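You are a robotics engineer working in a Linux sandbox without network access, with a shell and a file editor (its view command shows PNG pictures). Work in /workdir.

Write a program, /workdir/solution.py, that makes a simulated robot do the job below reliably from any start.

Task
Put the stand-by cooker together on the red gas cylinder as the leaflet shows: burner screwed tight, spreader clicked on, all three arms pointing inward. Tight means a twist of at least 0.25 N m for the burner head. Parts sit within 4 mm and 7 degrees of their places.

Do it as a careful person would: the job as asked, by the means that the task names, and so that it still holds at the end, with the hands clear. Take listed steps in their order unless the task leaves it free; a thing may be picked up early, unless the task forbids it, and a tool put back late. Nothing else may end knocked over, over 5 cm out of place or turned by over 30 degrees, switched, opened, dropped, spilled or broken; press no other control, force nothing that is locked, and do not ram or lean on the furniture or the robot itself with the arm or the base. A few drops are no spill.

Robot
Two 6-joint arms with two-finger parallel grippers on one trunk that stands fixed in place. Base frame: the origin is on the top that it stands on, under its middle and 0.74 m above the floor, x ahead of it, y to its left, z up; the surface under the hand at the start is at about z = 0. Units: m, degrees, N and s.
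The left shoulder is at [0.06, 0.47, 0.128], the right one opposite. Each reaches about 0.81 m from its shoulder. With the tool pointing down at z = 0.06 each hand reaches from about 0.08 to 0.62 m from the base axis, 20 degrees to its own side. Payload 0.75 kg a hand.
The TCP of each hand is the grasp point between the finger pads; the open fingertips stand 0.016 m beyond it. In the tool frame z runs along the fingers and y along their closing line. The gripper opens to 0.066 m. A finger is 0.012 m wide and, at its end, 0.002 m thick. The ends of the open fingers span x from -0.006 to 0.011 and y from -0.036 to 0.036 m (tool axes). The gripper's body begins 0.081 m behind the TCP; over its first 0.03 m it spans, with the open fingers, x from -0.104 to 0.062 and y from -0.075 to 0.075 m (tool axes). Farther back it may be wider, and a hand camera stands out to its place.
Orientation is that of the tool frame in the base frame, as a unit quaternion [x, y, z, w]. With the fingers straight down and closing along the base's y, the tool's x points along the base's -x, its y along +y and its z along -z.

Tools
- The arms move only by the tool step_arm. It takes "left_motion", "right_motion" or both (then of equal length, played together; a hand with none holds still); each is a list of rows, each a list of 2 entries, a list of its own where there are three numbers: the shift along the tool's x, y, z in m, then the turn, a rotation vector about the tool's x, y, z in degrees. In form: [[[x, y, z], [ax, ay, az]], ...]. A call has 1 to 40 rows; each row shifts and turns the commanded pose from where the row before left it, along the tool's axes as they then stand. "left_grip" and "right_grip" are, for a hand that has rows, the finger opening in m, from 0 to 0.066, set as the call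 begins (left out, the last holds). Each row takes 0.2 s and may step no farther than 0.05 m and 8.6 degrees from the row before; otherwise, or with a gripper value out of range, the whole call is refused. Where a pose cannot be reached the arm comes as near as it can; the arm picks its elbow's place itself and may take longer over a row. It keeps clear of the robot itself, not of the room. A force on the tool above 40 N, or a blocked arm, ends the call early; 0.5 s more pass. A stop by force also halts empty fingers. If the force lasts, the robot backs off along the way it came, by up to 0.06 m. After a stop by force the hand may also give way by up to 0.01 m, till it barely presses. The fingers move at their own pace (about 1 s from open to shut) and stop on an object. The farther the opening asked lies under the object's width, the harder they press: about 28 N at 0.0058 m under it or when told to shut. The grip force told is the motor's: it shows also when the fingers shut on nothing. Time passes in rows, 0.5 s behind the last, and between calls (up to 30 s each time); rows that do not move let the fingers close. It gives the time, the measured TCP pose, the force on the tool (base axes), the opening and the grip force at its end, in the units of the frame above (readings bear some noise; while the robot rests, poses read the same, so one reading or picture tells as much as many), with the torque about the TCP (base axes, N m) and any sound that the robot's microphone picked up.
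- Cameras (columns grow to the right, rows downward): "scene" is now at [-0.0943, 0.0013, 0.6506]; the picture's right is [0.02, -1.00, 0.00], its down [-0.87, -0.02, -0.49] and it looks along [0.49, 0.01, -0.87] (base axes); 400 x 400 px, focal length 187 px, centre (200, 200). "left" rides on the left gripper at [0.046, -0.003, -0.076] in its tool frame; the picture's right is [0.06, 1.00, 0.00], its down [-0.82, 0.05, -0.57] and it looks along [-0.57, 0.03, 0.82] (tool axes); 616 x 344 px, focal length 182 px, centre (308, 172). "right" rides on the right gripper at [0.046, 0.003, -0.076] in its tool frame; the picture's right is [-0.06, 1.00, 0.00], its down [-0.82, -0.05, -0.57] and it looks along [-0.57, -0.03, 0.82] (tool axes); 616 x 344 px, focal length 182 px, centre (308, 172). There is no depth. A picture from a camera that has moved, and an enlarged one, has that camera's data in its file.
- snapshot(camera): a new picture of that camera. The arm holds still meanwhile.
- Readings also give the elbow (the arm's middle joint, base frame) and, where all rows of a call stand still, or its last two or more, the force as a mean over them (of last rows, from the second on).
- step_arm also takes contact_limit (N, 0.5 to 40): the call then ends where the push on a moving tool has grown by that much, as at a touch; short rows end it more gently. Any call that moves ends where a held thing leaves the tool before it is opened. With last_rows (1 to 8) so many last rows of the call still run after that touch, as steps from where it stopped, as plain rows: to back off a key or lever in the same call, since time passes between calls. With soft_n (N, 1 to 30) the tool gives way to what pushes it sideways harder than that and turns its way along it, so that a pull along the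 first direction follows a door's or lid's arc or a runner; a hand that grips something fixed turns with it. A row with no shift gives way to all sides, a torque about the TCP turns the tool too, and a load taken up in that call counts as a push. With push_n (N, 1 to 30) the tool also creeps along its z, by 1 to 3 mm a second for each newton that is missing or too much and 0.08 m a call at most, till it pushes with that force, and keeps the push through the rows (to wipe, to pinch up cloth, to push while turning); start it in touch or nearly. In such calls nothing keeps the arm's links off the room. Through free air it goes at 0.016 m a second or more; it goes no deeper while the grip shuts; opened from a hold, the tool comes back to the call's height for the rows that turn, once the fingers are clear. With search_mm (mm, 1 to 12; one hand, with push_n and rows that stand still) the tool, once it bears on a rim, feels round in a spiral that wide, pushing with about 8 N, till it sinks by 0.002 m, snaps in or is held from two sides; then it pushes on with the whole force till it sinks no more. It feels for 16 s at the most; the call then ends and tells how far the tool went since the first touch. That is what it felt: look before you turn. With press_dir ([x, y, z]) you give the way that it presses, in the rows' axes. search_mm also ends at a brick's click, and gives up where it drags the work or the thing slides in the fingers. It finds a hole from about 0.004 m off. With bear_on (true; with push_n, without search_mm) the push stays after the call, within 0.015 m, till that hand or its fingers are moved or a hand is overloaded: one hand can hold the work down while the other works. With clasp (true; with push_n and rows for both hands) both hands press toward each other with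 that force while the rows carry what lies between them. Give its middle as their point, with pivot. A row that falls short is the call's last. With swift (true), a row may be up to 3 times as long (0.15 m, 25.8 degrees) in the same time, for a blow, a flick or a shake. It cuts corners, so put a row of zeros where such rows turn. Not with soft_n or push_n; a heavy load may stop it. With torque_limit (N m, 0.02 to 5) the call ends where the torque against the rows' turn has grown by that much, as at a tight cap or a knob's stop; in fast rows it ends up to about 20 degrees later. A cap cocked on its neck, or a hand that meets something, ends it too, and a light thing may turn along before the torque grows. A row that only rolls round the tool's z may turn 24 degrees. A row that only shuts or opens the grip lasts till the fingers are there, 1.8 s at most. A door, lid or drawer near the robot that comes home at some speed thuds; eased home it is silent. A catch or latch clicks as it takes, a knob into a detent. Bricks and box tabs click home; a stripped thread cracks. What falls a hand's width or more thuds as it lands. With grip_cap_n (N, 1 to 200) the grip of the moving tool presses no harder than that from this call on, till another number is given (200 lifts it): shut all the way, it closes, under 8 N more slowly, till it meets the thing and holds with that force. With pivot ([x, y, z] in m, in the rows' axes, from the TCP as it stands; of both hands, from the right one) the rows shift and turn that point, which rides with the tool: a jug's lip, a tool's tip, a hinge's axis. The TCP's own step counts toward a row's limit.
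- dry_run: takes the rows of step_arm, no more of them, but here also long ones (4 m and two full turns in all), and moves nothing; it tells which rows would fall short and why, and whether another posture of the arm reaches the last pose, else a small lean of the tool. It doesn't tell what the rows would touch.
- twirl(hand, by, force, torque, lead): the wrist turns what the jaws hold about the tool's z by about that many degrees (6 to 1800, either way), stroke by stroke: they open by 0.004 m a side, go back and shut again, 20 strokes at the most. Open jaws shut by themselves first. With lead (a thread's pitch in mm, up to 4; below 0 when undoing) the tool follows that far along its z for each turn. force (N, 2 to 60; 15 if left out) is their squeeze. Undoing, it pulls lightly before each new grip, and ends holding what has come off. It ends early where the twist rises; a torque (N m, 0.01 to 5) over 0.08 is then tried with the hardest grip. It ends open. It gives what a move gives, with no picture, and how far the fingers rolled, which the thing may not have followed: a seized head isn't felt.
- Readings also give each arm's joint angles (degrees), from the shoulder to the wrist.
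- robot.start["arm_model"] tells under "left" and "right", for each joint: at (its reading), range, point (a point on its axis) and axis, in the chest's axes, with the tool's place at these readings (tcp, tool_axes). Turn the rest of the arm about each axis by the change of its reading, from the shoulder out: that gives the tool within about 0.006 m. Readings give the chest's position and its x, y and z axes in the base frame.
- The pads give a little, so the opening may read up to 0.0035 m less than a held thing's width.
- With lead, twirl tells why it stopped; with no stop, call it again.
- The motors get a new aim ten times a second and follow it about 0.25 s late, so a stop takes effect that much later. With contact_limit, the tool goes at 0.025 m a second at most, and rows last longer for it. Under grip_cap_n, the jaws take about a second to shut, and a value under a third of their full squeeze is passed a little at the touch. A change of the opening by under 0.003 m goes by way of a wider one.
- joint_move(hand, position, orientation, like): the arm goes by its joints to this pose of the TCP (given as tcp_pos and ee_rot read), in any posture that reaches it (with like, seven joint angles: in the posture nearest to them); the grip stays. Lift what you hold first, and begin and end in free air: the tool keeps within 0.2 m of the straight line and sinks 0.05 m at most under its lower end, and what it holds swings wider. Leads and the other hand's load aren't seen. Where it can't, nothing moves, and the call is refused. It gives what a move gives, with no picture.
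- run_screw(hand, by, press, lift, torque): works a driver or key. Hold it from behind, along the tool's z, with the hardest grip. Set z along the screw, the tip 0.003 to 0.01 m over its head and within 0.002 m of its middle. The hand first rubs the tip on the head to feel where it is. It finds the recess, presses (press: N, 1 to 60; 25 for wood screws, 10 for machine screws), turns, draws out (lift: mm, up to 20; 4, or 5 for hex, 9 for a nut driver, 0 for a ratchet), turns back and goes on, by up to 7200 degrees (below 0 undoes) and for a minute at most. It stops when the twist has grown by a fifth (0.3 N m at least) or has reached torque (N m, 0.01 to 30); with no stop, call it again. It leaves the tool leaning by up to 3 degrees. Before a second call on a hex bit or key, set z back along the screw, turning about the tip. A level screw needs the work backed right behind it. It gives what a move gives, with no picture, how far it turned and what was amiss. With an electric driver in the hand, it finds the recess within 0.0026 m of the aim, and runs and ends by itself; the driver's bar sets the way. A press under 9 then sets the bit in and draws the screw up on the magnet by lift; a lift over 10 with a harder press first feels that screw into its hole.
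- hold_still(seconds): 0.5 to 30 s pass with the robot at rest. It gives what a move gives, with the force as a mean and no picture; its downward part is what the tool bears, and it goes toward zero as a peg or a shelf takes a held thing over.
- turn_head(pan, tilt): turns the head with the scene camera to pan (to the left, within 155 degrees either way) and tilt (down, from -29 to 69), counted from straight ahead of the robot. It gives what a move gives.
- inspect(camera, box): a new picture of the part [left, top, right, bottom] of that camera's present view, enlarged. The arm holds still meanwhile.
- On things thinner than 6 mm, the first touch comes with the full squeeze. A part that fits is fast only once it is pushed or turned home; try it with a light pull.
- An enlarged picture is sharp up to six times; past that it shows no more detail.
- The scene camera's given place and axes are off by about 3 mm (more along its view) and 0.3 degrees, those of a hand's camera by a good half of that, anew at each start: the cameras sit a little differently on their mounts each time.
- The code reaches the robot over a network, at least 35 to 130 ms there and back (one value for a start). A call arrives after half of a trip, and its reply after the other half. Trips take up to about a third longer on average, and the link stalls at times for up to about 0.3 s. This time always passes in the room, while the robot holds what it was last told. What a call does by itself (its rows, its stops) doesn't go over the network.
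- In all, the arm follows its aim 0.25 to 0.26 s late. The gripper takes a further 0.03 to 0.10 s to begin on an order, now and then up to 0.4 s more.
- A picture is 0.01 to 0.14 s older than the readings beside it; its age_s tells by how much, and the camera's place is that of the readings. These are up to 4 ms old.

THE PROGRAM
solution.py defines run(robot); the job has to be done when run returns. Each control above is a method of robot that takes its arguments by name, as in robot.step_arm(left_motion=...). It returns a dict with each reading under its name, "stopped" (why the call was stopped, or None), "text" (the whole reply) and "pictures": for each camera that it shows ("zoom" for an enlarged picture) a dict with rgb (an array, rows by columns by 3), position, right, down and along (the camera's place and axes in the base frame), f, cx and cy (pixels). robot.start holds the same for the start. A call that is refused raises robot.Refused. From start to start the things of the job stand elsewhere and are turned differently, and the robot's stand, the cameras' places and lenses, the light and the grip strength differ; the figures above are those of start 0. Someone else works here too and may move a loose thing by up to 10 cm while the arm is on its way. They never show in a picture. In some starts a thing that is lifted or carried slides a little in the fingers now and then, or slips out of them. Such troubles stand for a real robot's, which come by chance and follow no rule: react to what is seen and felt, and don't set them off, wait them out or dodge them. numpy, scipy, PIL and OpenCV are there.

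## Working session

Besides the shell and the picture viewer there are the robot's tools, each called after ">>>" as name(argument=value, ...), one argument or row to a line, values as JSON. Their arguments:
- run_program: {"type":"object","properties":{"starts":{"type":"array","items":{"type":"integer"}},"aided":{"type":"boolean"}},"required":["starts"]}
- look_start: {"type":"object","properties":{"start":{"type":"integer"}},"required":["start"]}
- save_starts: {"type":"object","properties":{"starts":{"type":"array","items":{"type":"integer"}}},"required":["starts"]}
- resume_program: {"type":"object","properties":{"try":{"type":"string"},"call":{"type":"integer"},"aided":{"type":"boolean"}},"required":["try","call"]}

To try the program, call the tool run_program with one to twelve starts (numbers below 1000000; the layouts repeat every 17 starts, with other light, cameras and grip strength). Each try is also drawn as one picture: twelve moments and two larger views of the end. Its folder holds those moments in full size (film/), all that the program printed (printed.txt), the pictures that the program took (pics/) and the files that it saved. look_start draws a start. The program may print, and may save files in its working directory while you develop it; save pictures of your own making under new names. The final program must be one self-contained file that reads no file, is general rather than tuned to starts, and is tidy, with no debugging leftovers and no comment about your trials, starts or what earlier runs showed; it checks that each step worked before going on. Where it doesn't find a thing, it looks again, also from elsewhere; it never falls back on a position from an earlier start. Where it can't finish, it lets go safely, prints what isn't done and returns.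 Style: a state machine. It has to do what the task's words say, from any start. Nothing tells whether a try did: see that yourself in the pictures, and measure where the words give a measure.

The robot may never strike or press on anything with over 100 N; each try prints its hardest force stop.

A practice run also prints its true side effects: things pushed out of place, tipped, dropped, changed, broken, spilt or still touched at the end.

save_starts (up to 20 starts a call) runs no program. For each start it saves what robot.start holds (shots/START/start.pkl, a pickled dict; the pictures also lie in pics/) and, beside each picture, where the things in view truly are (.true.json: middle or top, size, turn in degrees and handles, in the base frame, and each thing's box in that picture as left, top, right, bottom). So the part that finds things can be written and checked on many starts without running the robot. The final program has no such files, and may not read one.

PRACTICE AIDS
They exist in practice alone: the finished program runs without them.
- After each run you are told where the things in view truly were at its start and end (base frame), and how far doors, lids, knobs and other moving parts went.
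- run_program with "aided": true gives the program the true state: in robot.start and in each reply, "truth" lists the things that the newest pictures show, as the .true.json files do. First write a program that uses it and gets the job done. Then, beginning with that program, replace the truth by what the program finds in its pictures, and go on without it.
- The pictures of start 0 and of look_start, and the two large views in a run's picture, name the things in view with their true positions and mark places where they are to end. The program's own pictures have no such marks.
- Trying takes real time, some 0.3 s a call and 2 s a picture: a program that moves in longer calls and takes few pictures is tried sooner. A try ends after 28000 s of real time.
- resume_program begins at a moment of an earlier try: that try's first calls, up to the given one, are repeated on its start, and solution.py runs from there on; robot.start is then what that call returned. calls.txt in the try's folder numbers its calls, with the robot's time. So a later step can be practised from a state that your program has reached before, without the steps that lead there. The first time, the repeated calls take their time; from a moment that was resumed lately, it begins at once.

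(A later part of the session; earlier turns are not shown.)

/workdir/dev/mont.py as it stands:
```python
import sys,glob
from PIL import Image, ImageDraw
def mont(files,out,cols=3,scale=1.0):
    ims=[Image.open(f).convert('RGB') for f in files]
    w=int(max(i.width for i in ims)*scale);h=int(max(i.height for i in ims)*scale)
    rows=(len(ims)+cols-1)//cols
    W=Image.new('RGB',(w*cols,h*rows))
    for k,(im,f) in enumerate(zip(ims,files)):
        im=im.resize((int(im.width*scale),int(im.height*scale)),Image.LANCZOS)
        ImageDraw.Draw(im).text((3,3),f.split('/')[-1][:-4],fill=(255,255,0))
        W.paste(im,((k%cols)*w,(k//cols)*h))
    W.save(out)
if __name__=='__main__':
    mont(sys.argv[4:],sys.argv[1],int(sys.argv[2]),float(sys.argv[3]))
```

View /tmp/m.png

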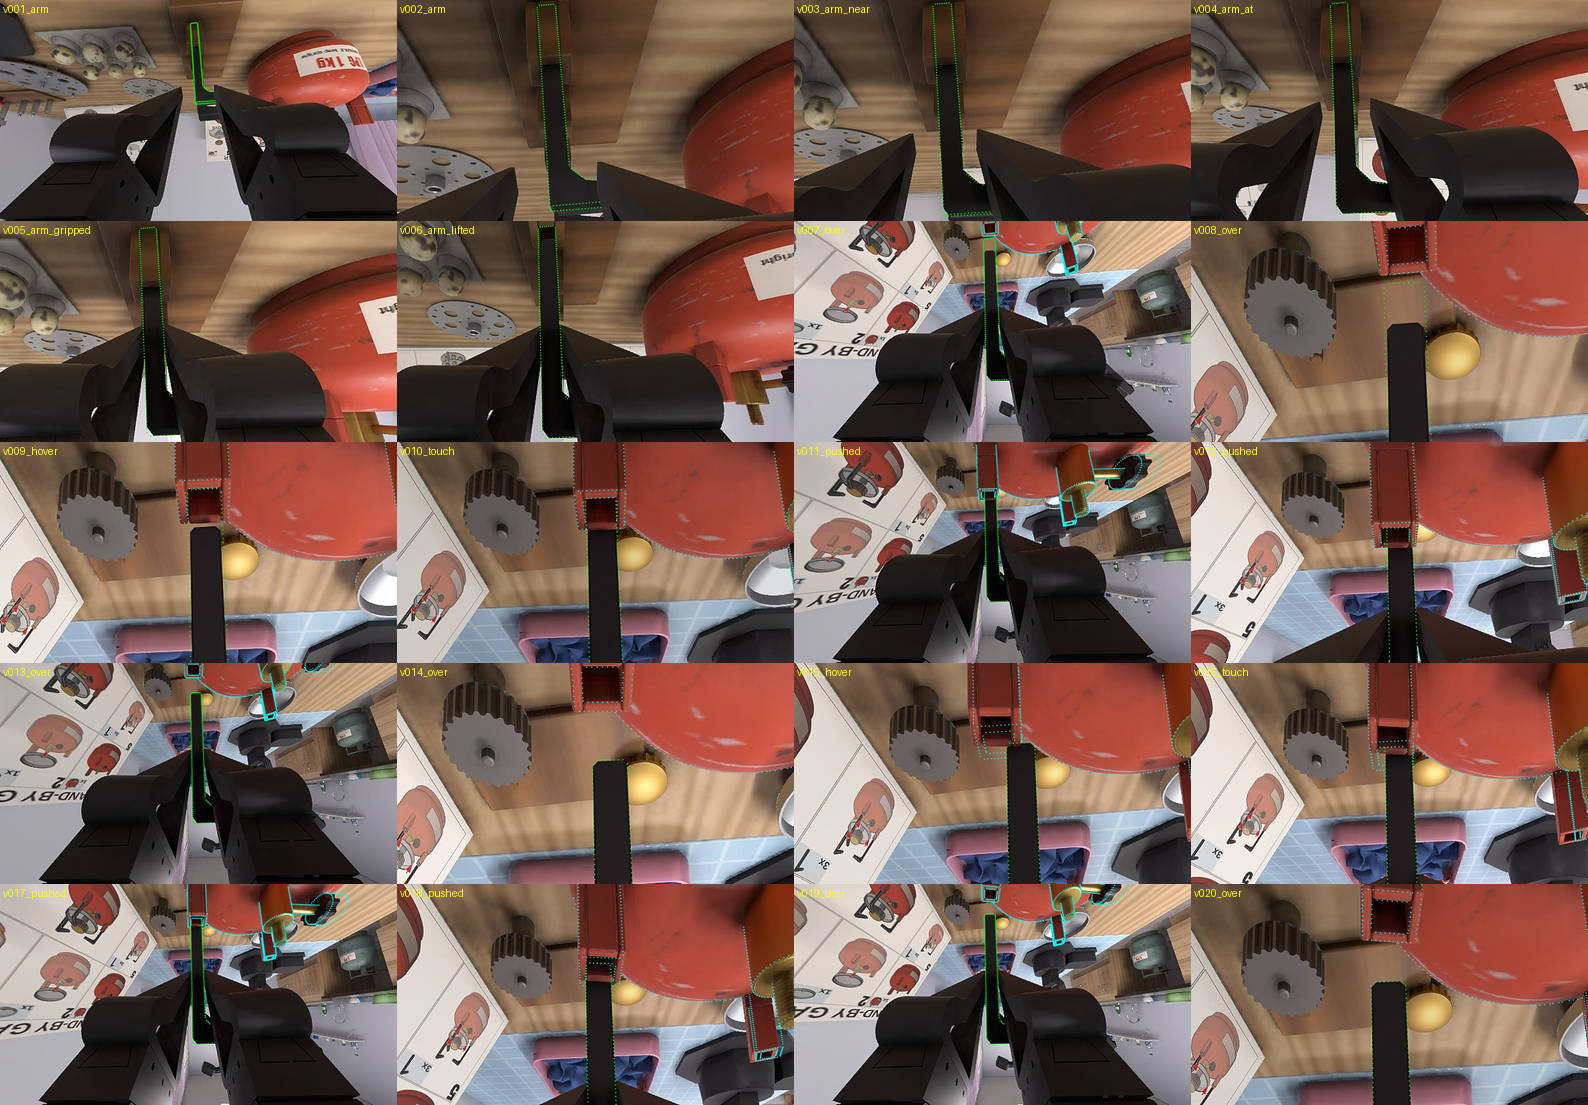

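```bash
cd /workdir; grep -v "^   step\|fit over\|fit hover\|calib\|fit touch" runs/012_start15/log.txt | cut -c1-330 | sed "s/'size': \[[^]]*\], //g; s/t=[0-9.]* //" | tail -n +24; cd runs/012_start15;  python3 ../../dev/mont.py /tmp/m.png 4 0.43 $(ls v*.jpg | sed -n '31,50p')
```

```text
settle 0.6418101582192302 [ 0.61 -1.87  2.85 -0.05 -0.35  0.15]
touch [-0.35 -3.15  3.8  -0.7   0.35 -1.85]
search p=[300.89  39.78 230.25] F=[-3.4, -7.7, 6.0] M=[0.11, -0.01, -0.04] w=0.0092 g=30.7  ['the right tool went since the first touch: [-0.0003, -0.0039, -0.0027]'] foot [-0.34  1.87  1.08  0.1   0.21 -1.59]
  fit pushed [  44.89    0.61   54.87 -100.39 -104.14   40.17] moved [ 0.01  1.81  1.81 -1.1  -0.06  0.09] [[0.79, 163.0], [0.93, 80.0]]
  fit pushed [227.47  59.61   0.26   0.23  -0.05  -8.14] moved [ 0.71 -0.72  0.05 -0.03 -0.14 -2.17] [[0.67, 400.5], [0.79, 207.5]]
end [-0.53  1.87  1.35 -1.5  -0.23  0.02]
[([0.284, 0.049, 0.215], -7.0, 6), ([0.177, -0.12, 0.073], -88.0, 1), ([0.232, -0.118, 0.073], -88.0, 1), ([0.229, 0.06, 0.089], -98.0, 0)]
=== offset (-2, 2)
settle 2.429523118460663 [ 0.09  1.64  1.81 -0.05 -0.51 -0.16]
touch [-1.68  0.05  0.07 -0.13  0.26  0.03]
search p=[300.07  37.31 223.6 ] F=[-1.6, -1.3, -1.9] M=[0.03, -0.14, -0.06] w=0.0092 g=30.5 stopped in row 10 (right hand): it sank and bears again, or is held from two sides; the commanded pose is now the measured one ['the right tool went since the first touch: [-0.0018, -0.0058, -0.0072]', 'stopped in row 10 (right ha
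  fit pushed [  45.32    0.81   52.56 -100.07 -103.37   41.21] moved [ 0.28  0.04  2.83 -0.57 -0.37  0.05] [[0.76, 161.4], [0.76, 88.0]]
  fit pushed [227.76  58.73   0.58   0.18  -0.09  -8.92] moved [ 0.42 -0.83  0.32 -0.05 -0.04 -0.79] [[0.66, 418.0], [0.78, 283.1]]
end [ 0.84  5.73 -4.37  0.15 -0.87  1.23]
[([0.283, 0.045, 0.209], -6.0, 5), ([0.177, -0.12, 0.073], -88.0, 1), ([0.232, -0.118, 0.073], -88.0, 1), ([0.229, 0.059, 0.089], -99.0, 0)]
=== offset (0, 0)
settle 0.7728639647941888 [ 0.35 -0.18  2.34  0.02  0.06  0.04]
touch [-0.41 -1.72 -2.42  1.   -0.08  0.02]
  fit pushed [  48.86    0.58   50.16 -100.12 -101.45   42.31] moved [-0.44  0.97  3.11 -0.82  0.61  0.39] [[0.75, 161.4], [0.77, 81.0]]
  fit pushed [227.24  58.08   1.03   0.06   0.07  -9.31] moved [-0.42 -0.72  0.46 -0.14  0.15 -0.39] [[0.73, 356.7], [0.82, 122.1]]
end [ 1.64 -2.08 -2.44 -0.3   0.33  0.43]
[([0.283, 0.055, 0.212], -8.0, 7), ([0.177, -0.12, 0.073], -88.0, 1), ([0.232, -0.118, 0.073], -88.0, 1), ([0.229, 0.059, 0.089], -99.0, 0)]
search p=[304.61  47.79 176.36] F=[0.3, 0.8, 0.0] M=[0.02, -0.12, 0.0] w=0.0092 g=30.8 stopped in row 10 (right hand): it sank and bears again, or is held from two sides; the commanded pose is now the measured one ['the right tool went since the first touch: [0.0056, -0.0006, -0.0099]', 'stopped in row 10 (right hand): i
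[{'name': 'pot support arm', 'centre': [0.339, 0.106, 0.004], 'yaw': 4.0, 'tilt': 90, 'foot_top_z': [0.0, 0.008]}, {'name': 'pot support arm', 'centre': [0.177, -0.12, 0.073], 'yaw': -88.0, 'tilt': 1, 'foot_top_z': [0.015, 0.131]}, {'name': 'pot support arm', 'centre'
  fit arm [ 175.48 -139.28   17.72    0.25    0.51   91.93] moved [-2.75  1.89  2.72  0.49  0.16  0.93] [[0.69, 229.0], [0.68, 229.0]]
  fit arm_near [ 175.5  -139.08   18.16    0.76   -0.03   91.93] moved [ 0.2  -0.02  0.43 -0.04 -0.67 -0.  ] [[0.69, 229.0]]
  fit arm_at [ 175.45 -138.6    17.66    1.24   -0.41   91.94] moved [ 0.47  0.03 -0.5   0.06 -0.54  0.02] [[0.7, 229.0]]
shut p=[ 176.14 -138.95   85.89] F=[-0.2, 0.9, 4.4] M=[-0.17, -0.01, 0.04] w=0.0071 g=31.3  []
  fit arm_gripped [ -0.02   0.1   68.57  -0.05 179.49   0.24] moved [ 0.46  0.09 -0.35 -0.1  -0.13 -0.15] [[0.63, 221.0]]
  fit arm_lifted [ -0.16  -0.52  68.55  -0.29 179.33   0.68] moved [ 0.14 -0.62  0.02 -0.28 -0.16 -0.15] [[0.81, 225.0]]
p=[ 175.44 -141.38  130.16] F=[0.3, 1.6, -4.5] M=[0.16, 0.03, -0.04] w=0.0071 g=31.1  []
=== offset (0, 0)
settle 1.5611065244392448 [ 0.34 -0.07  1.48 -0.04 -0.06 -0.  ]
touch [ 0.29  0.88 -1.58  0.73  0.61 -0.28]
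search p=[177.53   0.27 196.31] F=[-0.5, 4.6, 15.4] M=[-0.28, 0.07, -0.03] w=0.0071 g=30.6  ['the right tool went since the first touch: [-0.0031, 0.0012, -0.002]'] foot [  0.14   4.68 -32.33   1.79  -1.77   1.31]
  fit pushed [   7.4     2.21   67.79   -1.29 -179.33    1.97] moved [-4.5   1.72  0.4   0.66 -1.55  1.02] [[0.59, 245.8], [0.46, 112.4]]
  fit pushed [224.82  60.14  -0.81   0.37   0.07  -9.34] moved [-4.49  1.38 -0.81  0.36  0.1   0.66] [[0.58, 134.7], [0.84, 94.5]]
end [ -3.49   2.73 -28.6    2.17  -2.92   1.48]
[([0.339, 0.106, 0.004], 4.0, 90), ([0.19, 0.016, 0.185], -128.0, 1), ([0.23, -0.124, 0.073], -88.0, 1), ([0.222, 0.06, 0.089], -97.0, 0)]
=== offset (2, 0)
settle 1.4594387667777238 [ 1.27 -0.17  1.75 -0.09  0.26  0.19]
touch [ 1.18  0.71 -0.65  1.18  1.19 -1.45]
search p=[178.83  -0.07 222.7 ] F=[0.6, 12.0, 12.2] M=[0.03, 0.0, -0.06] w=0.0071 g=30.8  ['the right tool went since the first touch: [-0.0004, -0.0032, -0.0037]'] foot [-2.09 -0.74 -4.19  1.39  1.6  -1.35]
  fit pushed [   6.61    1.31   63.75    1.48 -175.88    1.95] moved [ 1.89 -0.05  4.72 -0.86 -2.44  1.3 ] [[0.68, 272.6], [0.76, 88.0]]
  fit pushed [222.7   59.9    1.24   0.36   0.33  -8.56] moved [-2.05 -0.57  2.05 -0.03  0.26  0.78] [[0.58, 199.6], [0.79, 125.9]]
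end [ 0.07 -0.95 -0.48  0.47 -1.02 -0.62]
[([0.339, 0.106, 0.004], 4.0, 90), ([0.191, 0.016, 0.216], -128.0, 2), ([0.23, -0.124, 0.073], -88.0, 1), ([0.222, 0.06, 0.089], -97.0, 0)]
=== offset (0, -2)
settle 1.5577180520308556 [ 1.14 -1.51  2.06  0.08 -0.27 -0.03]
touch [-0.05 -2.5  -1.38 -0.14  0.99  0.18]
search p=[176.56   1.14 191.61] F=[-0.9, -5.2, -2.4] M=[0.25, 0.02, 0.01] w=0.0071 g=31.0 stopped in row 10 (right hand): it sank and bears again, or is held from two sides; the commanded pose is now the measured one ['the right tool went since the first touch: [-0.0026, 0.0022, -0.0312]', 'stopped in row 10 (right hand)
  fit pushed [   8.44    2.55   60.98   -1.22 -176.31    1.97] moved [-3.41  2.38  2.57  1.12 -1.08  1.01] [[0.61, 235.0], [0.44, 84.4]]
  fit pushed [222.17  60.01   2.07   0.38   0.32  -8.24] moved [-0.54  0.03  0.82  0.02 -0.01  0.33] [[0.77, 136.4], [0.85, 99.8]]
end [ -2.31   3.08 -29.66   0.82  -1.12   0.49]
[([0.339, 0.106, 0.004], 4.0, 90), ([0.189, 0.017, 0.185], -128.0, 2), ([0.23, -0.124, 0.073], -88.0, 1), ([0.222, 0.06, 0.089], -97.0, 0)]
=== offset (-2, 2)
settle 4.682119696928131 [-0.9   2.59 -1.51 -0.12  0.35 -0.6 ]
touch [-2.05  0.97 -3.96  0.61  0.65  0.29]
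  fit pushed [   9.9     2.55   60.75   -0.72 -174.8     2.35] moved [-2.41  2.1   0.44  0.96 -1.33  0.44] [[0.61, 241.8], [0.46, 86.0]]
  fit pushed [222.1   60.     2.57   0.39   0.28  -8.09] moved [-0.08 -0.02  0.5   0.01 -0.03  0.15] [[0.73, 145.5], [0.84, 99.5]]
end [ -3.23   3.26 -28.17   1.12  -1.43   0.43]
[([0.339, 0.106, 0.004], 4.0, 90), ([0.188, 0.016, 0.188], -128.0, 0), ([0.23, -0.124, 0.073], -88.0, 1), ([0.222, 0.06, 0.089], -97.0, 0)]
=== offset (0, 0)
settle 1.5554820443056012 [-0.21 -1.48  3.43 -0.06  0.19 -0.08]
touch [ 0.33  1.12 -2.15 -0.9   1.09  0.45]
  fit pushed [  11.52    1.99   60.28   -0.77 -173.39    1.77] moved [-2.18  2.23  0.86  1.56 -1.87  0.8 ] [[0.62, 244.0], [0.41, 86.2]]
  fit pushed [222.32  60.1    2.64   0.4    0.22  -8.05] moved [ 0.2   0.13  0.07  0.01 -0.06  0.04] [[0.75, 145.3], [0.83, 96.6]]
end [ -3.17   2.63 -28.59   1.73  -1.82   0.76]
[([0.339, 0.106, 0.004], 4.0, 90), ([0.189, 0.016, 0.187], -127.0, 1), ([0.23, -0.124, 0.073], -88.0, 1), ([0.222, 0.06, 0.089], -97.0, 0)]
search p=[185.23   3.   218.29] F=[0.4, 10.9, 13.0] M=[0.08, 0.05, -0.03] w=0.0071 g=31.0  ['the right tool went since the first touch: [0.0014, 0.0008, -0.0033]'] foot [ 5.45 -2.46 -3.39  1.12 -1.86 -0.03]
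[{'name': 'pot support arm', 'centre': [0.339, 0.106, 0.004], 'yaw': 4.0, 'tilt': 90, 'foot_top_z': [0.0, 0.008]}, {'name': 'pot support arm', 'centre': [0.225, 0.056, 0.127], 'yaw': -34.0, 'tilt': 90, 'foot_top_z': [0.121, 0.133]}, {'name': 'pot support arm', 'centre
```

View /tmp/m.png

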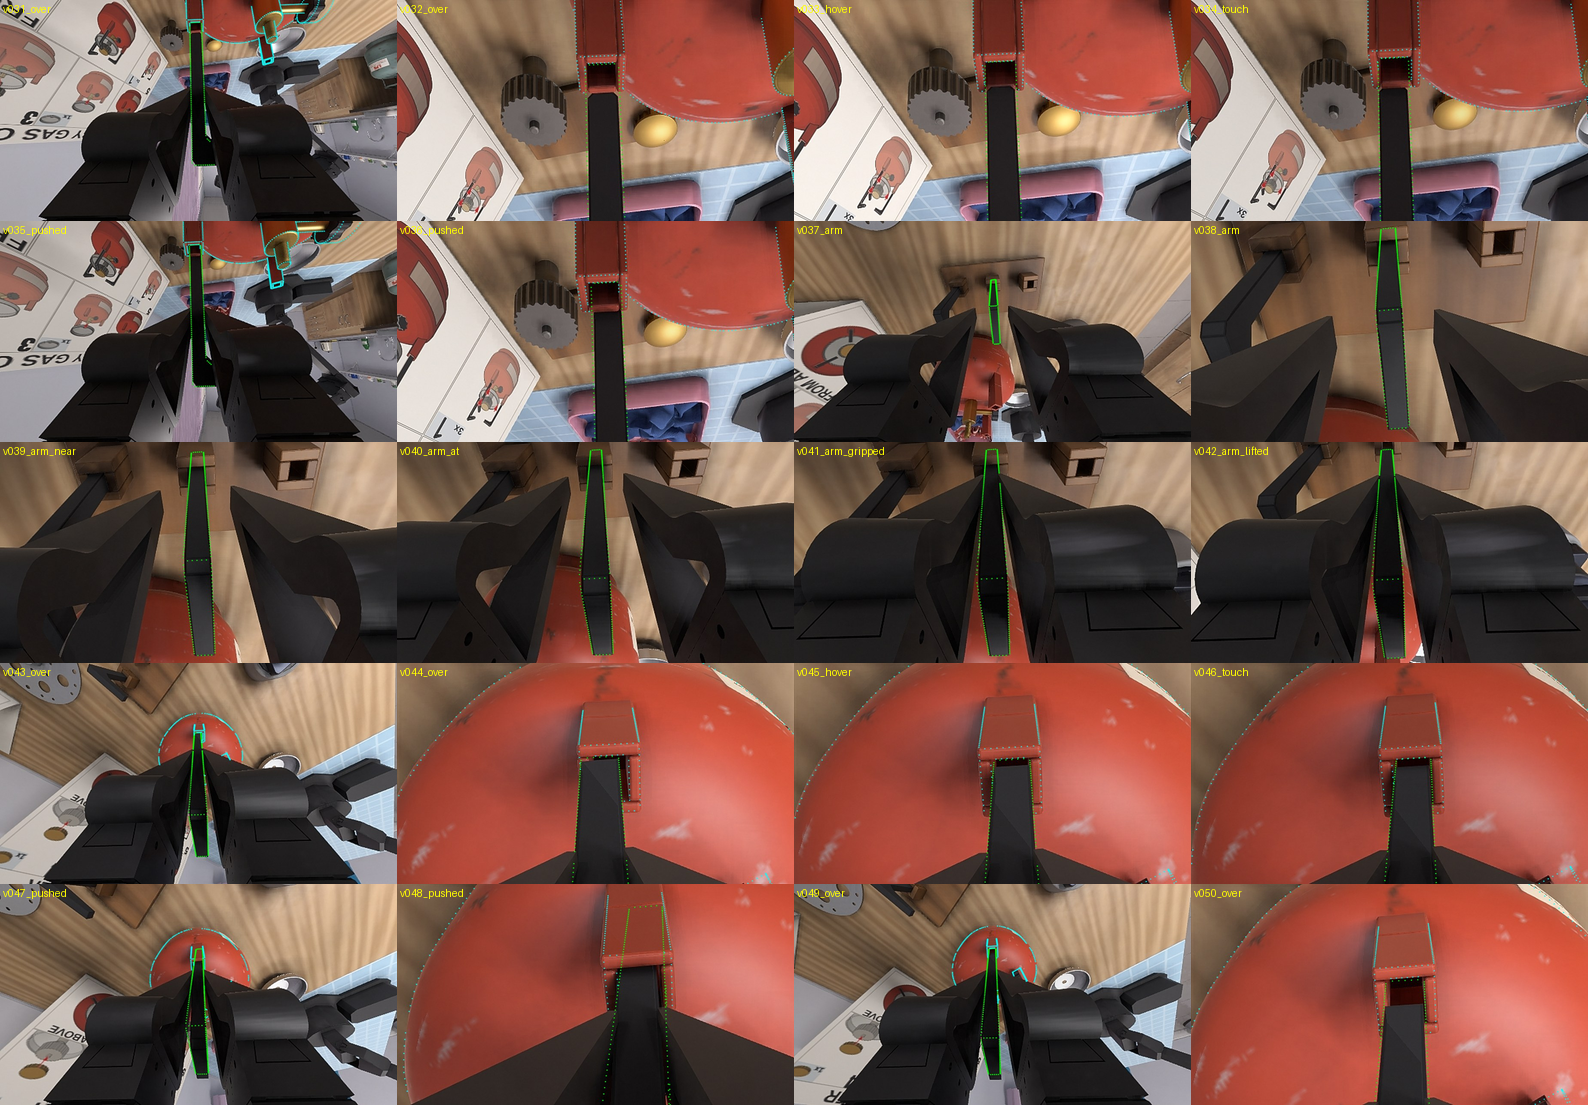

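```bash
cd /workdir; ls; ls dev runs; wc -l dev/*.py; cat dev/p1_geom.py dev/p2_shape.py dev/p3_parts.py
```

```text
dev
pics
runs
shots
solution.py
start0
dev:
all.py
base.py
build.sh
e1.py
e2.py
e3.py
e4.py
e5.py
h0.py
mont.py
p1_geom.py
p2_shape.py
p3_parts.py
p4_fit.py
p5_kin.py
p6_hand.py
util.py
x0.py
x1.py
x2.py

runs:
002_start1
003_start0
004_start1
004_start12
004_start2
004_start3
004_start5
005_start0
006_start0
006_start14
006_start7
007_start0
008_start0
009_start15
010_start15
011_start15
012_start15
   30 dev/all.py
   58 dev/base.py
   22 dev/e1.py
   13 dev/e2.py
   31 dev/e3.py
   64 dev/e4.py
   45 dev/e5.py
   30 dev/h0.py
   14 dev/mont.py
   94 dev/p1_geom.py
  143 dev/p2_shape.py
   52 dev/p3_parts.py
  221 dev/p4_fit.py
   60 dev/p5_kin.py
  161 dev/p6_hand.py
   55 dev/util.py
   81 dev/x0.py
  112 dev/x1.py
   37 dev/x2.py
 1323 total
"""Puts the stand-by gas cooker together: wind shield, burner head, flame spreader, three arms.

The program is a state machine (see Job).  Parts and hands are located by fitting the outlines of
their shapes to the edges in the pictures of the three cameras.  Lengths are in metres.
"""
import itertools

import cv2
import numpy as np
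from scipy.optimize import least_squares
from scipy.spatial import ConvexHull
from scipy.spatial.transform import Rotation

MM = 0.001
DEG = np.pi / 180
UP = np.array([0.0, 0.0, 1.0])


# ---------------------------------------------------------------------------- poses

def pose(p=(0, 0, 0), rotvec=(0, 0, 0)):
    T = np.eye(4)
    T[:3, :3] = cv2.Rodrigues(np.array(rotvec, float))[0]
    T[:3, 3] = p
    return T


def shift(x=0.0, y=0.0, z=0.0):
    return pose((x, y, z))


def turn(axis, degrees):
    return pose(rotvec=np.eye(3)['xyz'.index(axis)] * degrees * DEG)


def inv(T):
    U = np.eye(4)
    U[:3, :3] = T[:3, :3].T
    U[:3, 3] = -T[:3, :3].T @ T[:3, 3]
    return U


def apply(T, points):
    return np.asarray(points) @ T[:3, :3].T + T[:3, 3]


def rotvec(T):
    return Rotation.from_matrix(T[:3, :3]).as_rotvec()


def unit(v):
    return v / (np.linalg.norm(v, axis=-1, keepdims=True) + 1e-12)


def dot(a, b):
    return (a * b).sum(-1)


def angle(a, b):
    return np.arccos(np.clip(dot(unit(a), unit(b)), -1, 1)) / DEG


def heading(v):
    return np.arctan2(v[1], v[0]) / DEG


def wrap(degrees, period=360):
    return (degrees + period / 2) % period - period / 2


def aligning(a, b):
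    """The least rotation that takes direction a to direction b."""
    axis = np.cross(a, b)
    if np.linalg.norm(axis) < 1e-9:
        axis = np.cross(a, [0.6, 0.8, 0.1])
    return pose(rotvec=unit(axis) * angle(a, b) * DEG)


def about(point, T):
    """The rotation T, made about a point."""
    return pose(point) @ T @ pose(-np.asarray(point))


def gap(A, B):
    """Distance and angle (degrees) between two poses."""
    return np.linalg.norm(A[:3, 3] - B[:3, 3]), np.linalg.norm(rotvec(inv(A) @ B)) / DEG


def between(A, B, share):
    T = A @ pose(rotvec=rotvec(inv(A) @ B) * share)
    T[:3, 3] = A[:3, 3] + share * (B[:3, 3] - A[:3, 3])
    return T


# ---------------------------------------------------------------------------- shapes

# The way in which the colour changes on stepping from the background onto a part.
ANY, RED, DARK, BRASS, GREY = (0, 0, 0), (0.8, -0.5, -0.3), (-0.6, -0.6, -0.6), (0.3, 0.4, -0.85), (-0.85, -0.1, 0.5)


class Shape:
    """A solid, kept as triangles (what it hides), sharp edges and turned faces (its outline)."""

    def __init__(self):
        self.triangles = np.zeros((0, 3, 3))
        self.edges = np.zeros((0, 17))  # point, tangent, two face normals, tone, convex, weight
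        self.turned = []

    def _add_edges(self, T, points, tangents, n1, n2, tone, convex, weight):
        R, rows = T[:3, :3].T, np.ones((len(points), 1))
        self.edges = np.vstack([self.edges, np.hstack([
            apply(T, points), rows * tangents @ R, rows * n1 @ R, rows * n2 @ R,
            rows * tone, rows * convex, rows * weight])])

    def _add_line(self, T, a, b, n1, n2, tone, convex, weight, step):
        count = max(1, round(np.linalg.norm(b - a) / (step * MM)))
        s = (np.arange(count)[:, None] + 1) / (count + 1)
        self._add_edges(T, a + s * (b - a), unit(b - a), n1, n2, tone, convex, weight)

    def _add_quads(self, T, a, b, c, d):
        quads = apply(T, np.stack([a, b, c, d], -2).reshape(-1, 4, 3))
        self.triangles = np.vstack([self.triangles, quads[:, [0, 1, 2]], quads[:, [0, 2, 3]]])

    def lathe(self, profile, tone, T=np.eye(4), step=1.5, weight=1.0, sides=24):
        """Adds a turned solid.  The profile (radius, height in mm) has the solid on its left."""
        profile = np.array(profile, float) * MM
        along = unit(np.diff(profile, axis=0))
        normals = along[:, ::-1] * [1, -1]

        def swept(rz, phi):
            return np.stack([rz[0] * np.cos(phi), rz[0] * np.sin(phi), rz[1] + 0 * phi], -1)

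        rings = np.array([swept(p, np.linspace(0, 2 * np.pi, sides + 1)) for p in profile])
        self._add_quads(T, rings[:-1, :-1], rings[:-1, 1:], rings[1:, 1:], rings[1:, :-1])
        first, last = normals.copy(), normals.copy()
        for i in range(1, len(profile) - 1):
            if angle(normals[i - 1], normals[i]) < 25:
                last[i - 1] = first[i] = unit(normals[i - 1] + normals[i])
                continue
            phi = np.linspace(0, 2 * np.pi, max(20, int(2 * np.pi * profile[i, 0] / (step * MM))), endpoint=False)
            self._add_edges(T, swept(profile[i], phi), swept((1, 0), phi + np.pi / 2), swept(normals[i - 1], phi),
                            swept(normals[i], phi), tone, along[i] @ normals[i - 1] < 0, weight)
        samples = []
        for i in range(len(along)):
            count = max(1, round(np.linalg.norm(profile[i + 1] - profile[i]) / (0.05 * step * MM)))
            s = (np.arange(count)[:, None] + 0.5) / count
            samples.append(np.hstack([profile[i] * (1 - s) + profile[i + 1] * s, first[i] * (1 - s) + last[i] * s]))
        self.turned.append((T, np.vstack(samples), tone, weight, step * MM))
        return self

    def prism(self, polygon, z0, z1, tone, T=np.eye(4), step=1.5, weight=1.0, caps=(0, 1), lid=None):
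        """Adds a polygon (mm; solid on its left, seen whole from its first corner) drawn out along z.

        caps tells which ends have edges; a lid (a second polygon) makes the far end a ring."""
        low, high = (np.c_[polygon, np.full(len(polygon), z)] * MM for z in (z0, z1))
        low2, high2 = np.roll(low, -1, 0), np.roll(high, -1, 0)
        self._add_quads(T, low, low2, high2, high)
        if lid is None:
            for ring, ring2 in ((low, low2), (high, high2)):
                self._add_quads(T, ring, ring2, 0 * ring + ring[0], 0 * ring + ring[0])
        elif len(lid):
            inner = np.c_[lid, np.full(len(lid), z1)] * MM
            self._add_quads(T, high, high2, np.roll(inner, -1, 0), inner)
        along = unit(low2 - low)
        normals = np.cross(along, UP)

        for i in range(len(polygon)):
            if angle(normals[i - 1], normals[i]) > 25:
                self._add_line(T, low[i], high[i], normals[i - 1], normals[i], tone, along[i] @ normals[i - 1] < 0, weight, step)
            if 0 in caps:
                self._add_line(T, low[i], low2[i], normals[i], -UP, tone, True, weight, step)
            if 1 in caps:
                self._add_line(T, high[i], high2[i], normals[i], UP, tone, True, weight, step)
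        return self

    def hull(self, corners, tone, step=1.5, weight=1.0):
        """Adds the convex solid round some corners (mm)."""
        hull = ConvexHull(np.array(corners, float) * MM)
        self.triangles = np.vstack([self.triangles, hull.points[hull.simplices]])
        for i, neighbours in enumerate(hull.neighbors):
            for k, j in enumerate(neighbours):
                n1, n2 = hull.equations[[i, j], :3]
                if i < j and angle(n1, n2) > 25 and weight:
                    a, b = hull.points[np.delete(hull.simplices[i], k)]
                    self._add_line(np.eye(4), a, b, n1, n2, tone, True, weight, step)
        return self

    def outline(self, eye):
        """The edges that face an eye: points, normals of their sight planes, tones and weights."""
        points, tangents, n1, n2, tones = (self.edges[:, k:k + 3] for k in range(0, 15, 3))
        convex, sight = self.edges[:, 15] > 0, unit(eye - points)
        front1, front2 = dot(n1, sight) > 0, dot(n2, sight) > 0
        planes = unit(np.cross(tangents, sight))
        planes *= np.where(dot(planes, n1 + n2) < 0, -1, 1)[:, None]
        rim = front1 != front2
        rows = [np.hstack([points, planes, tones * rim[:, None], self.edges[:, 16:] * np.where(rim, 1, 0.6)[:, None]])
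                [np.where(convex, front1 | front2, front1 & front2)]]
        for T, samples, tone, weight, step in self.turned:
            x, y, z = apply(inv(T), eye)
            r, h, nr, nz = samples.T
            cos = (nr * r + nz * (h - z)) / (np.maximum(nr, 1e-9) * np.hypot(x, y) + 1e-12)
            r, h, nr, nz, cos = np.vstack([samples.T, cos])[:, (np.abs(cos) < 1) & (nr > 0.01)]
            half = np.arccos(cos)
            strides = np.sqrt(np.diff(r) ** 2 + np.diff(h) ** 2 + (np.diff(half) * r[1:]) ** 2)
            spaced = np.nonzero(np.diff(np.round(np.cumsum(np.minimum(strides / step, 1)))))[0]
            r, h, nr, nz, half = (values[spaced] for values in (r, h, nr, nz, half))
            for side in (-1, 1):
                phi = np.arctan2(y, x) + side * half
                c, s, ones = np.cos(phi), np.sin(phi), np.ones((len(phi), 1))
                rows.append(np.hstack([apply(T, np.c_[r * c, r * s, h]), unit(np.c_[nr * c, nr * s, nz]) @ T[:3, :3].T,
                                       ones * tone, ones * weight]))
        rows = np.vstack(rows)
        return rows[rows[:, 9] > 0]


def rectangle(a, b):
    return [(-a, -b), (a, -b), (a, b), (-a, b)]


def hidden(points, triangles, margin=2 * MM):
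    """Which points lie behind a triangle; both are in the frame of a camera."""
    triangles = triangles[triangles[:, :, 2].min(1) > 0.005]
    flat = (triangles[:, :, :2] / triangles[:, :, 2:]).astype(np.float32)
    spots = (points[:, :2] / points[:, 2:]).astype(np.float32)
    low, high = flat.min(1), flat.max(1)
    i, j = np.nonzero((spots[:, :1] >= low[:, 0]) & (spots[:, :1] <= high[:, 0])
                      & (spots[:, 1:] >= low[:, 1]) & (spots[:, 1:] <= high[:, 1]))
    arms = flat[j] - spots[i, None]
    areas = arms[:, [1, 2, 0], 0] * arms[:, [2, 0, 1], 1] - arms[:, [1, 2, 0], 1] * arms[:, [2, 0, 1], 0]
    total = areas.sum(1, keepdims=True)
    shares = areas / np.where(np.abs(total) < 1e-12, np.nan, total)
    covers = (shares > -1e-4).all(1) & (dot(shares, 1 / triangles[j, :, 2]) * (points[i, 2] - margin) > 1)
    result = np.zeros(len(points), bool)
    result[i[covers]] = True
    return result


D = dict(R=90, zs=158, rs=75, so_a=8, so_b=7, si_a=5.5, si_b=4.5, zv=158, rv=12, stud=4.4, rod=3.6, dome0=85, domeh=42.5, domee=2.47, foot=78, footh=12, low0=42, lowh=32,
         knob0=44, knob1=58, knobr=12.4, knobz=140.7,
 body=[(0,10),(56,14.4),(68,17.8),(77.5,22.1),(85.8,25.9),(89.6,33.1),(91,42),(90.7,85),(88.9,96.4),(84.4,104.5),(77.5,111.4),(68.2,117.5),(55.9,121.6),(41.4,124.9),(24,126.8),(0,127.5)][1:],
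         sh_r=56, sh_h=33, sh_t=2, sh_z1=20, sh_rf=28, sh_tf=2, sh_hole=6,
         hd_r=25.9, hd_top=57, hd_k0=37, hd_c0=24, hd_s=9, hd_pin=4, hd_h=63,
         sp_r=21.8, sp_r2=20.5, sp_h=12, sp_lip=3,
         ar_a=5, ar_b=4, ar_h=115, ar_l=42, ar_t=8, ar_t2=12, ar_g=6, ar_g2=18)

def make_cylinder(D=D):
    s = Shape()
    t = np.linspace(0, np.pi / 2, 9)
    e = 2 / D['domee']
    dome = np.c_[D['R'] * np.cos(t) ** e, D['dome0'] + D['domeh'] * np.sin(t) ** e]
    low = np.c_[D['R'] * np.cos(t) ** e, D['low0'] - D['lowh'] * np.sin(t) ** e][:6][::-1]
    s.lathe(D.get('body', [*low, *dome]), RED, step=2.5, weight=0.5, sides=32)
    s.lathe([(D['rv'], 126), (D['rv'], D['zv']), (0, D['zv'])], ANY, sides=12)
    s.lathe([(D['stud'] + 0.4, D['zv']), (D['stud'], 178), (0, 178)], ANY, sides=8)
    T = shift(z=D['knobz'] * MM) @ turn('y', -90)
    s.lathe([(D['rod'], 12), (D['rod'], D['knob0'])], ANY, T, sides=6)
    s.lathe([(0, D['knob0']), (D['knobr'], D['knob0']), (D['knobr'], D['knob1']), (0, D['knob1'])], DARK, T, sides=10, weight=0.5)
    for k in range(3):
        T = turn('z', 120 * k) @ shift(D['rs'] * MM)
        s.prism(rectangle(D['so_a'], D['so_b']), 116, D['zs'], RED, T, caps=(1,), lid=rectangle(D['si_a'], D['si_b']))
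        s.prism(rectangle(D['si_a'], D['si_b'])[::-1], D['zs'] - 1, D['zs'], ANY, T, caps=(1,), lid=(), weight=1.5)
    return s

def make_shield(D=D):
    r, h, t = D['sh_r'], D['sh_h'], D['sh_t']
    return Shape().lathe([(D['sh_hole'], 0), (D['sh_rf'] + 0.5, 0), (r, D['sh_z1'] - 1), (r, h), (r - t, h), (r - t, D['sh_z1']), (D['sh_rf'], D['sh_tf']), (D['sh_hole'], D['sh_tf']), (D['sh_hole'], 0)], GREY, step=2.5, sides=32)

def make_head(D=D):
    s = Shape().lathe([(0, 0), (D['hd_s'], 0), (D['hd_s'], D['hd_c0']), (D['hd_r'], D['hd_k0']), (D['hd_r'], D['hd_top']), (D['hd_pin'], D['hd_top']), (D['hd_pin'], D['hd_h']), (0, D['hd_h'])], GREY)
    return s

def make_spreader(D=D):
    s = Shape().lathe([(0, 0), (D['sp_r2'], 0), (D['sp_r2'], D['sp_h'] - D['sp_lip'])], BRASS, weight=0.5)
    return s.lathe([(0, D['sp_h'] - D['sp_lip']), (D['sp_r'], D['sp_h'] - D['sp_lip']), (D['sp_r'], D['sp_h']), (0, D['sp_h'])], BRASS)

def make_arm(D=D):
    a, h = D['ar_a'], D['ar_h']
    poly = [(a, h - D['ar_g2']), (a + D['ar_g'], h - D['ar_t2']), (D['ar_l'], h - D['ar_t']), (D['ar_l'], h), (-a, h), (-a, 0), (a, 0)]
    return Shape().prism(poly, -D['ar_b'], D['ar_b'], DARK, turn('x', 90))


def make_fingers(width):
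    s = Shape()
    tip = [(-2.2, 0.3, 1.3, 16.5), (7.9, 0.3, 1.3, 16.5), (19.4, 2.8, 21.4, -37), (-18.4, 3.9, 21.4, -37)]
    root = [(20, 4, 26, -36), (-19, 4, 23, -37), (27, 5, 29, -42), (27, 5, 29, -52), (-26, 5, 29, -52), (20, 6, 27, -72), (-20, 6, 27, -72)]
    for side, (corners, weight) in itertools.product((-1, 1), ((tip, 1), (root, 0))):
        s.hull([(x, side * (y + width / 2 / MM), z) for x, *ys, z in corners for y in ys], DARK, 1.0, weight)
    s.edges = s.edges[s.edges[:, 2] > -30 * MM]
    return s
```

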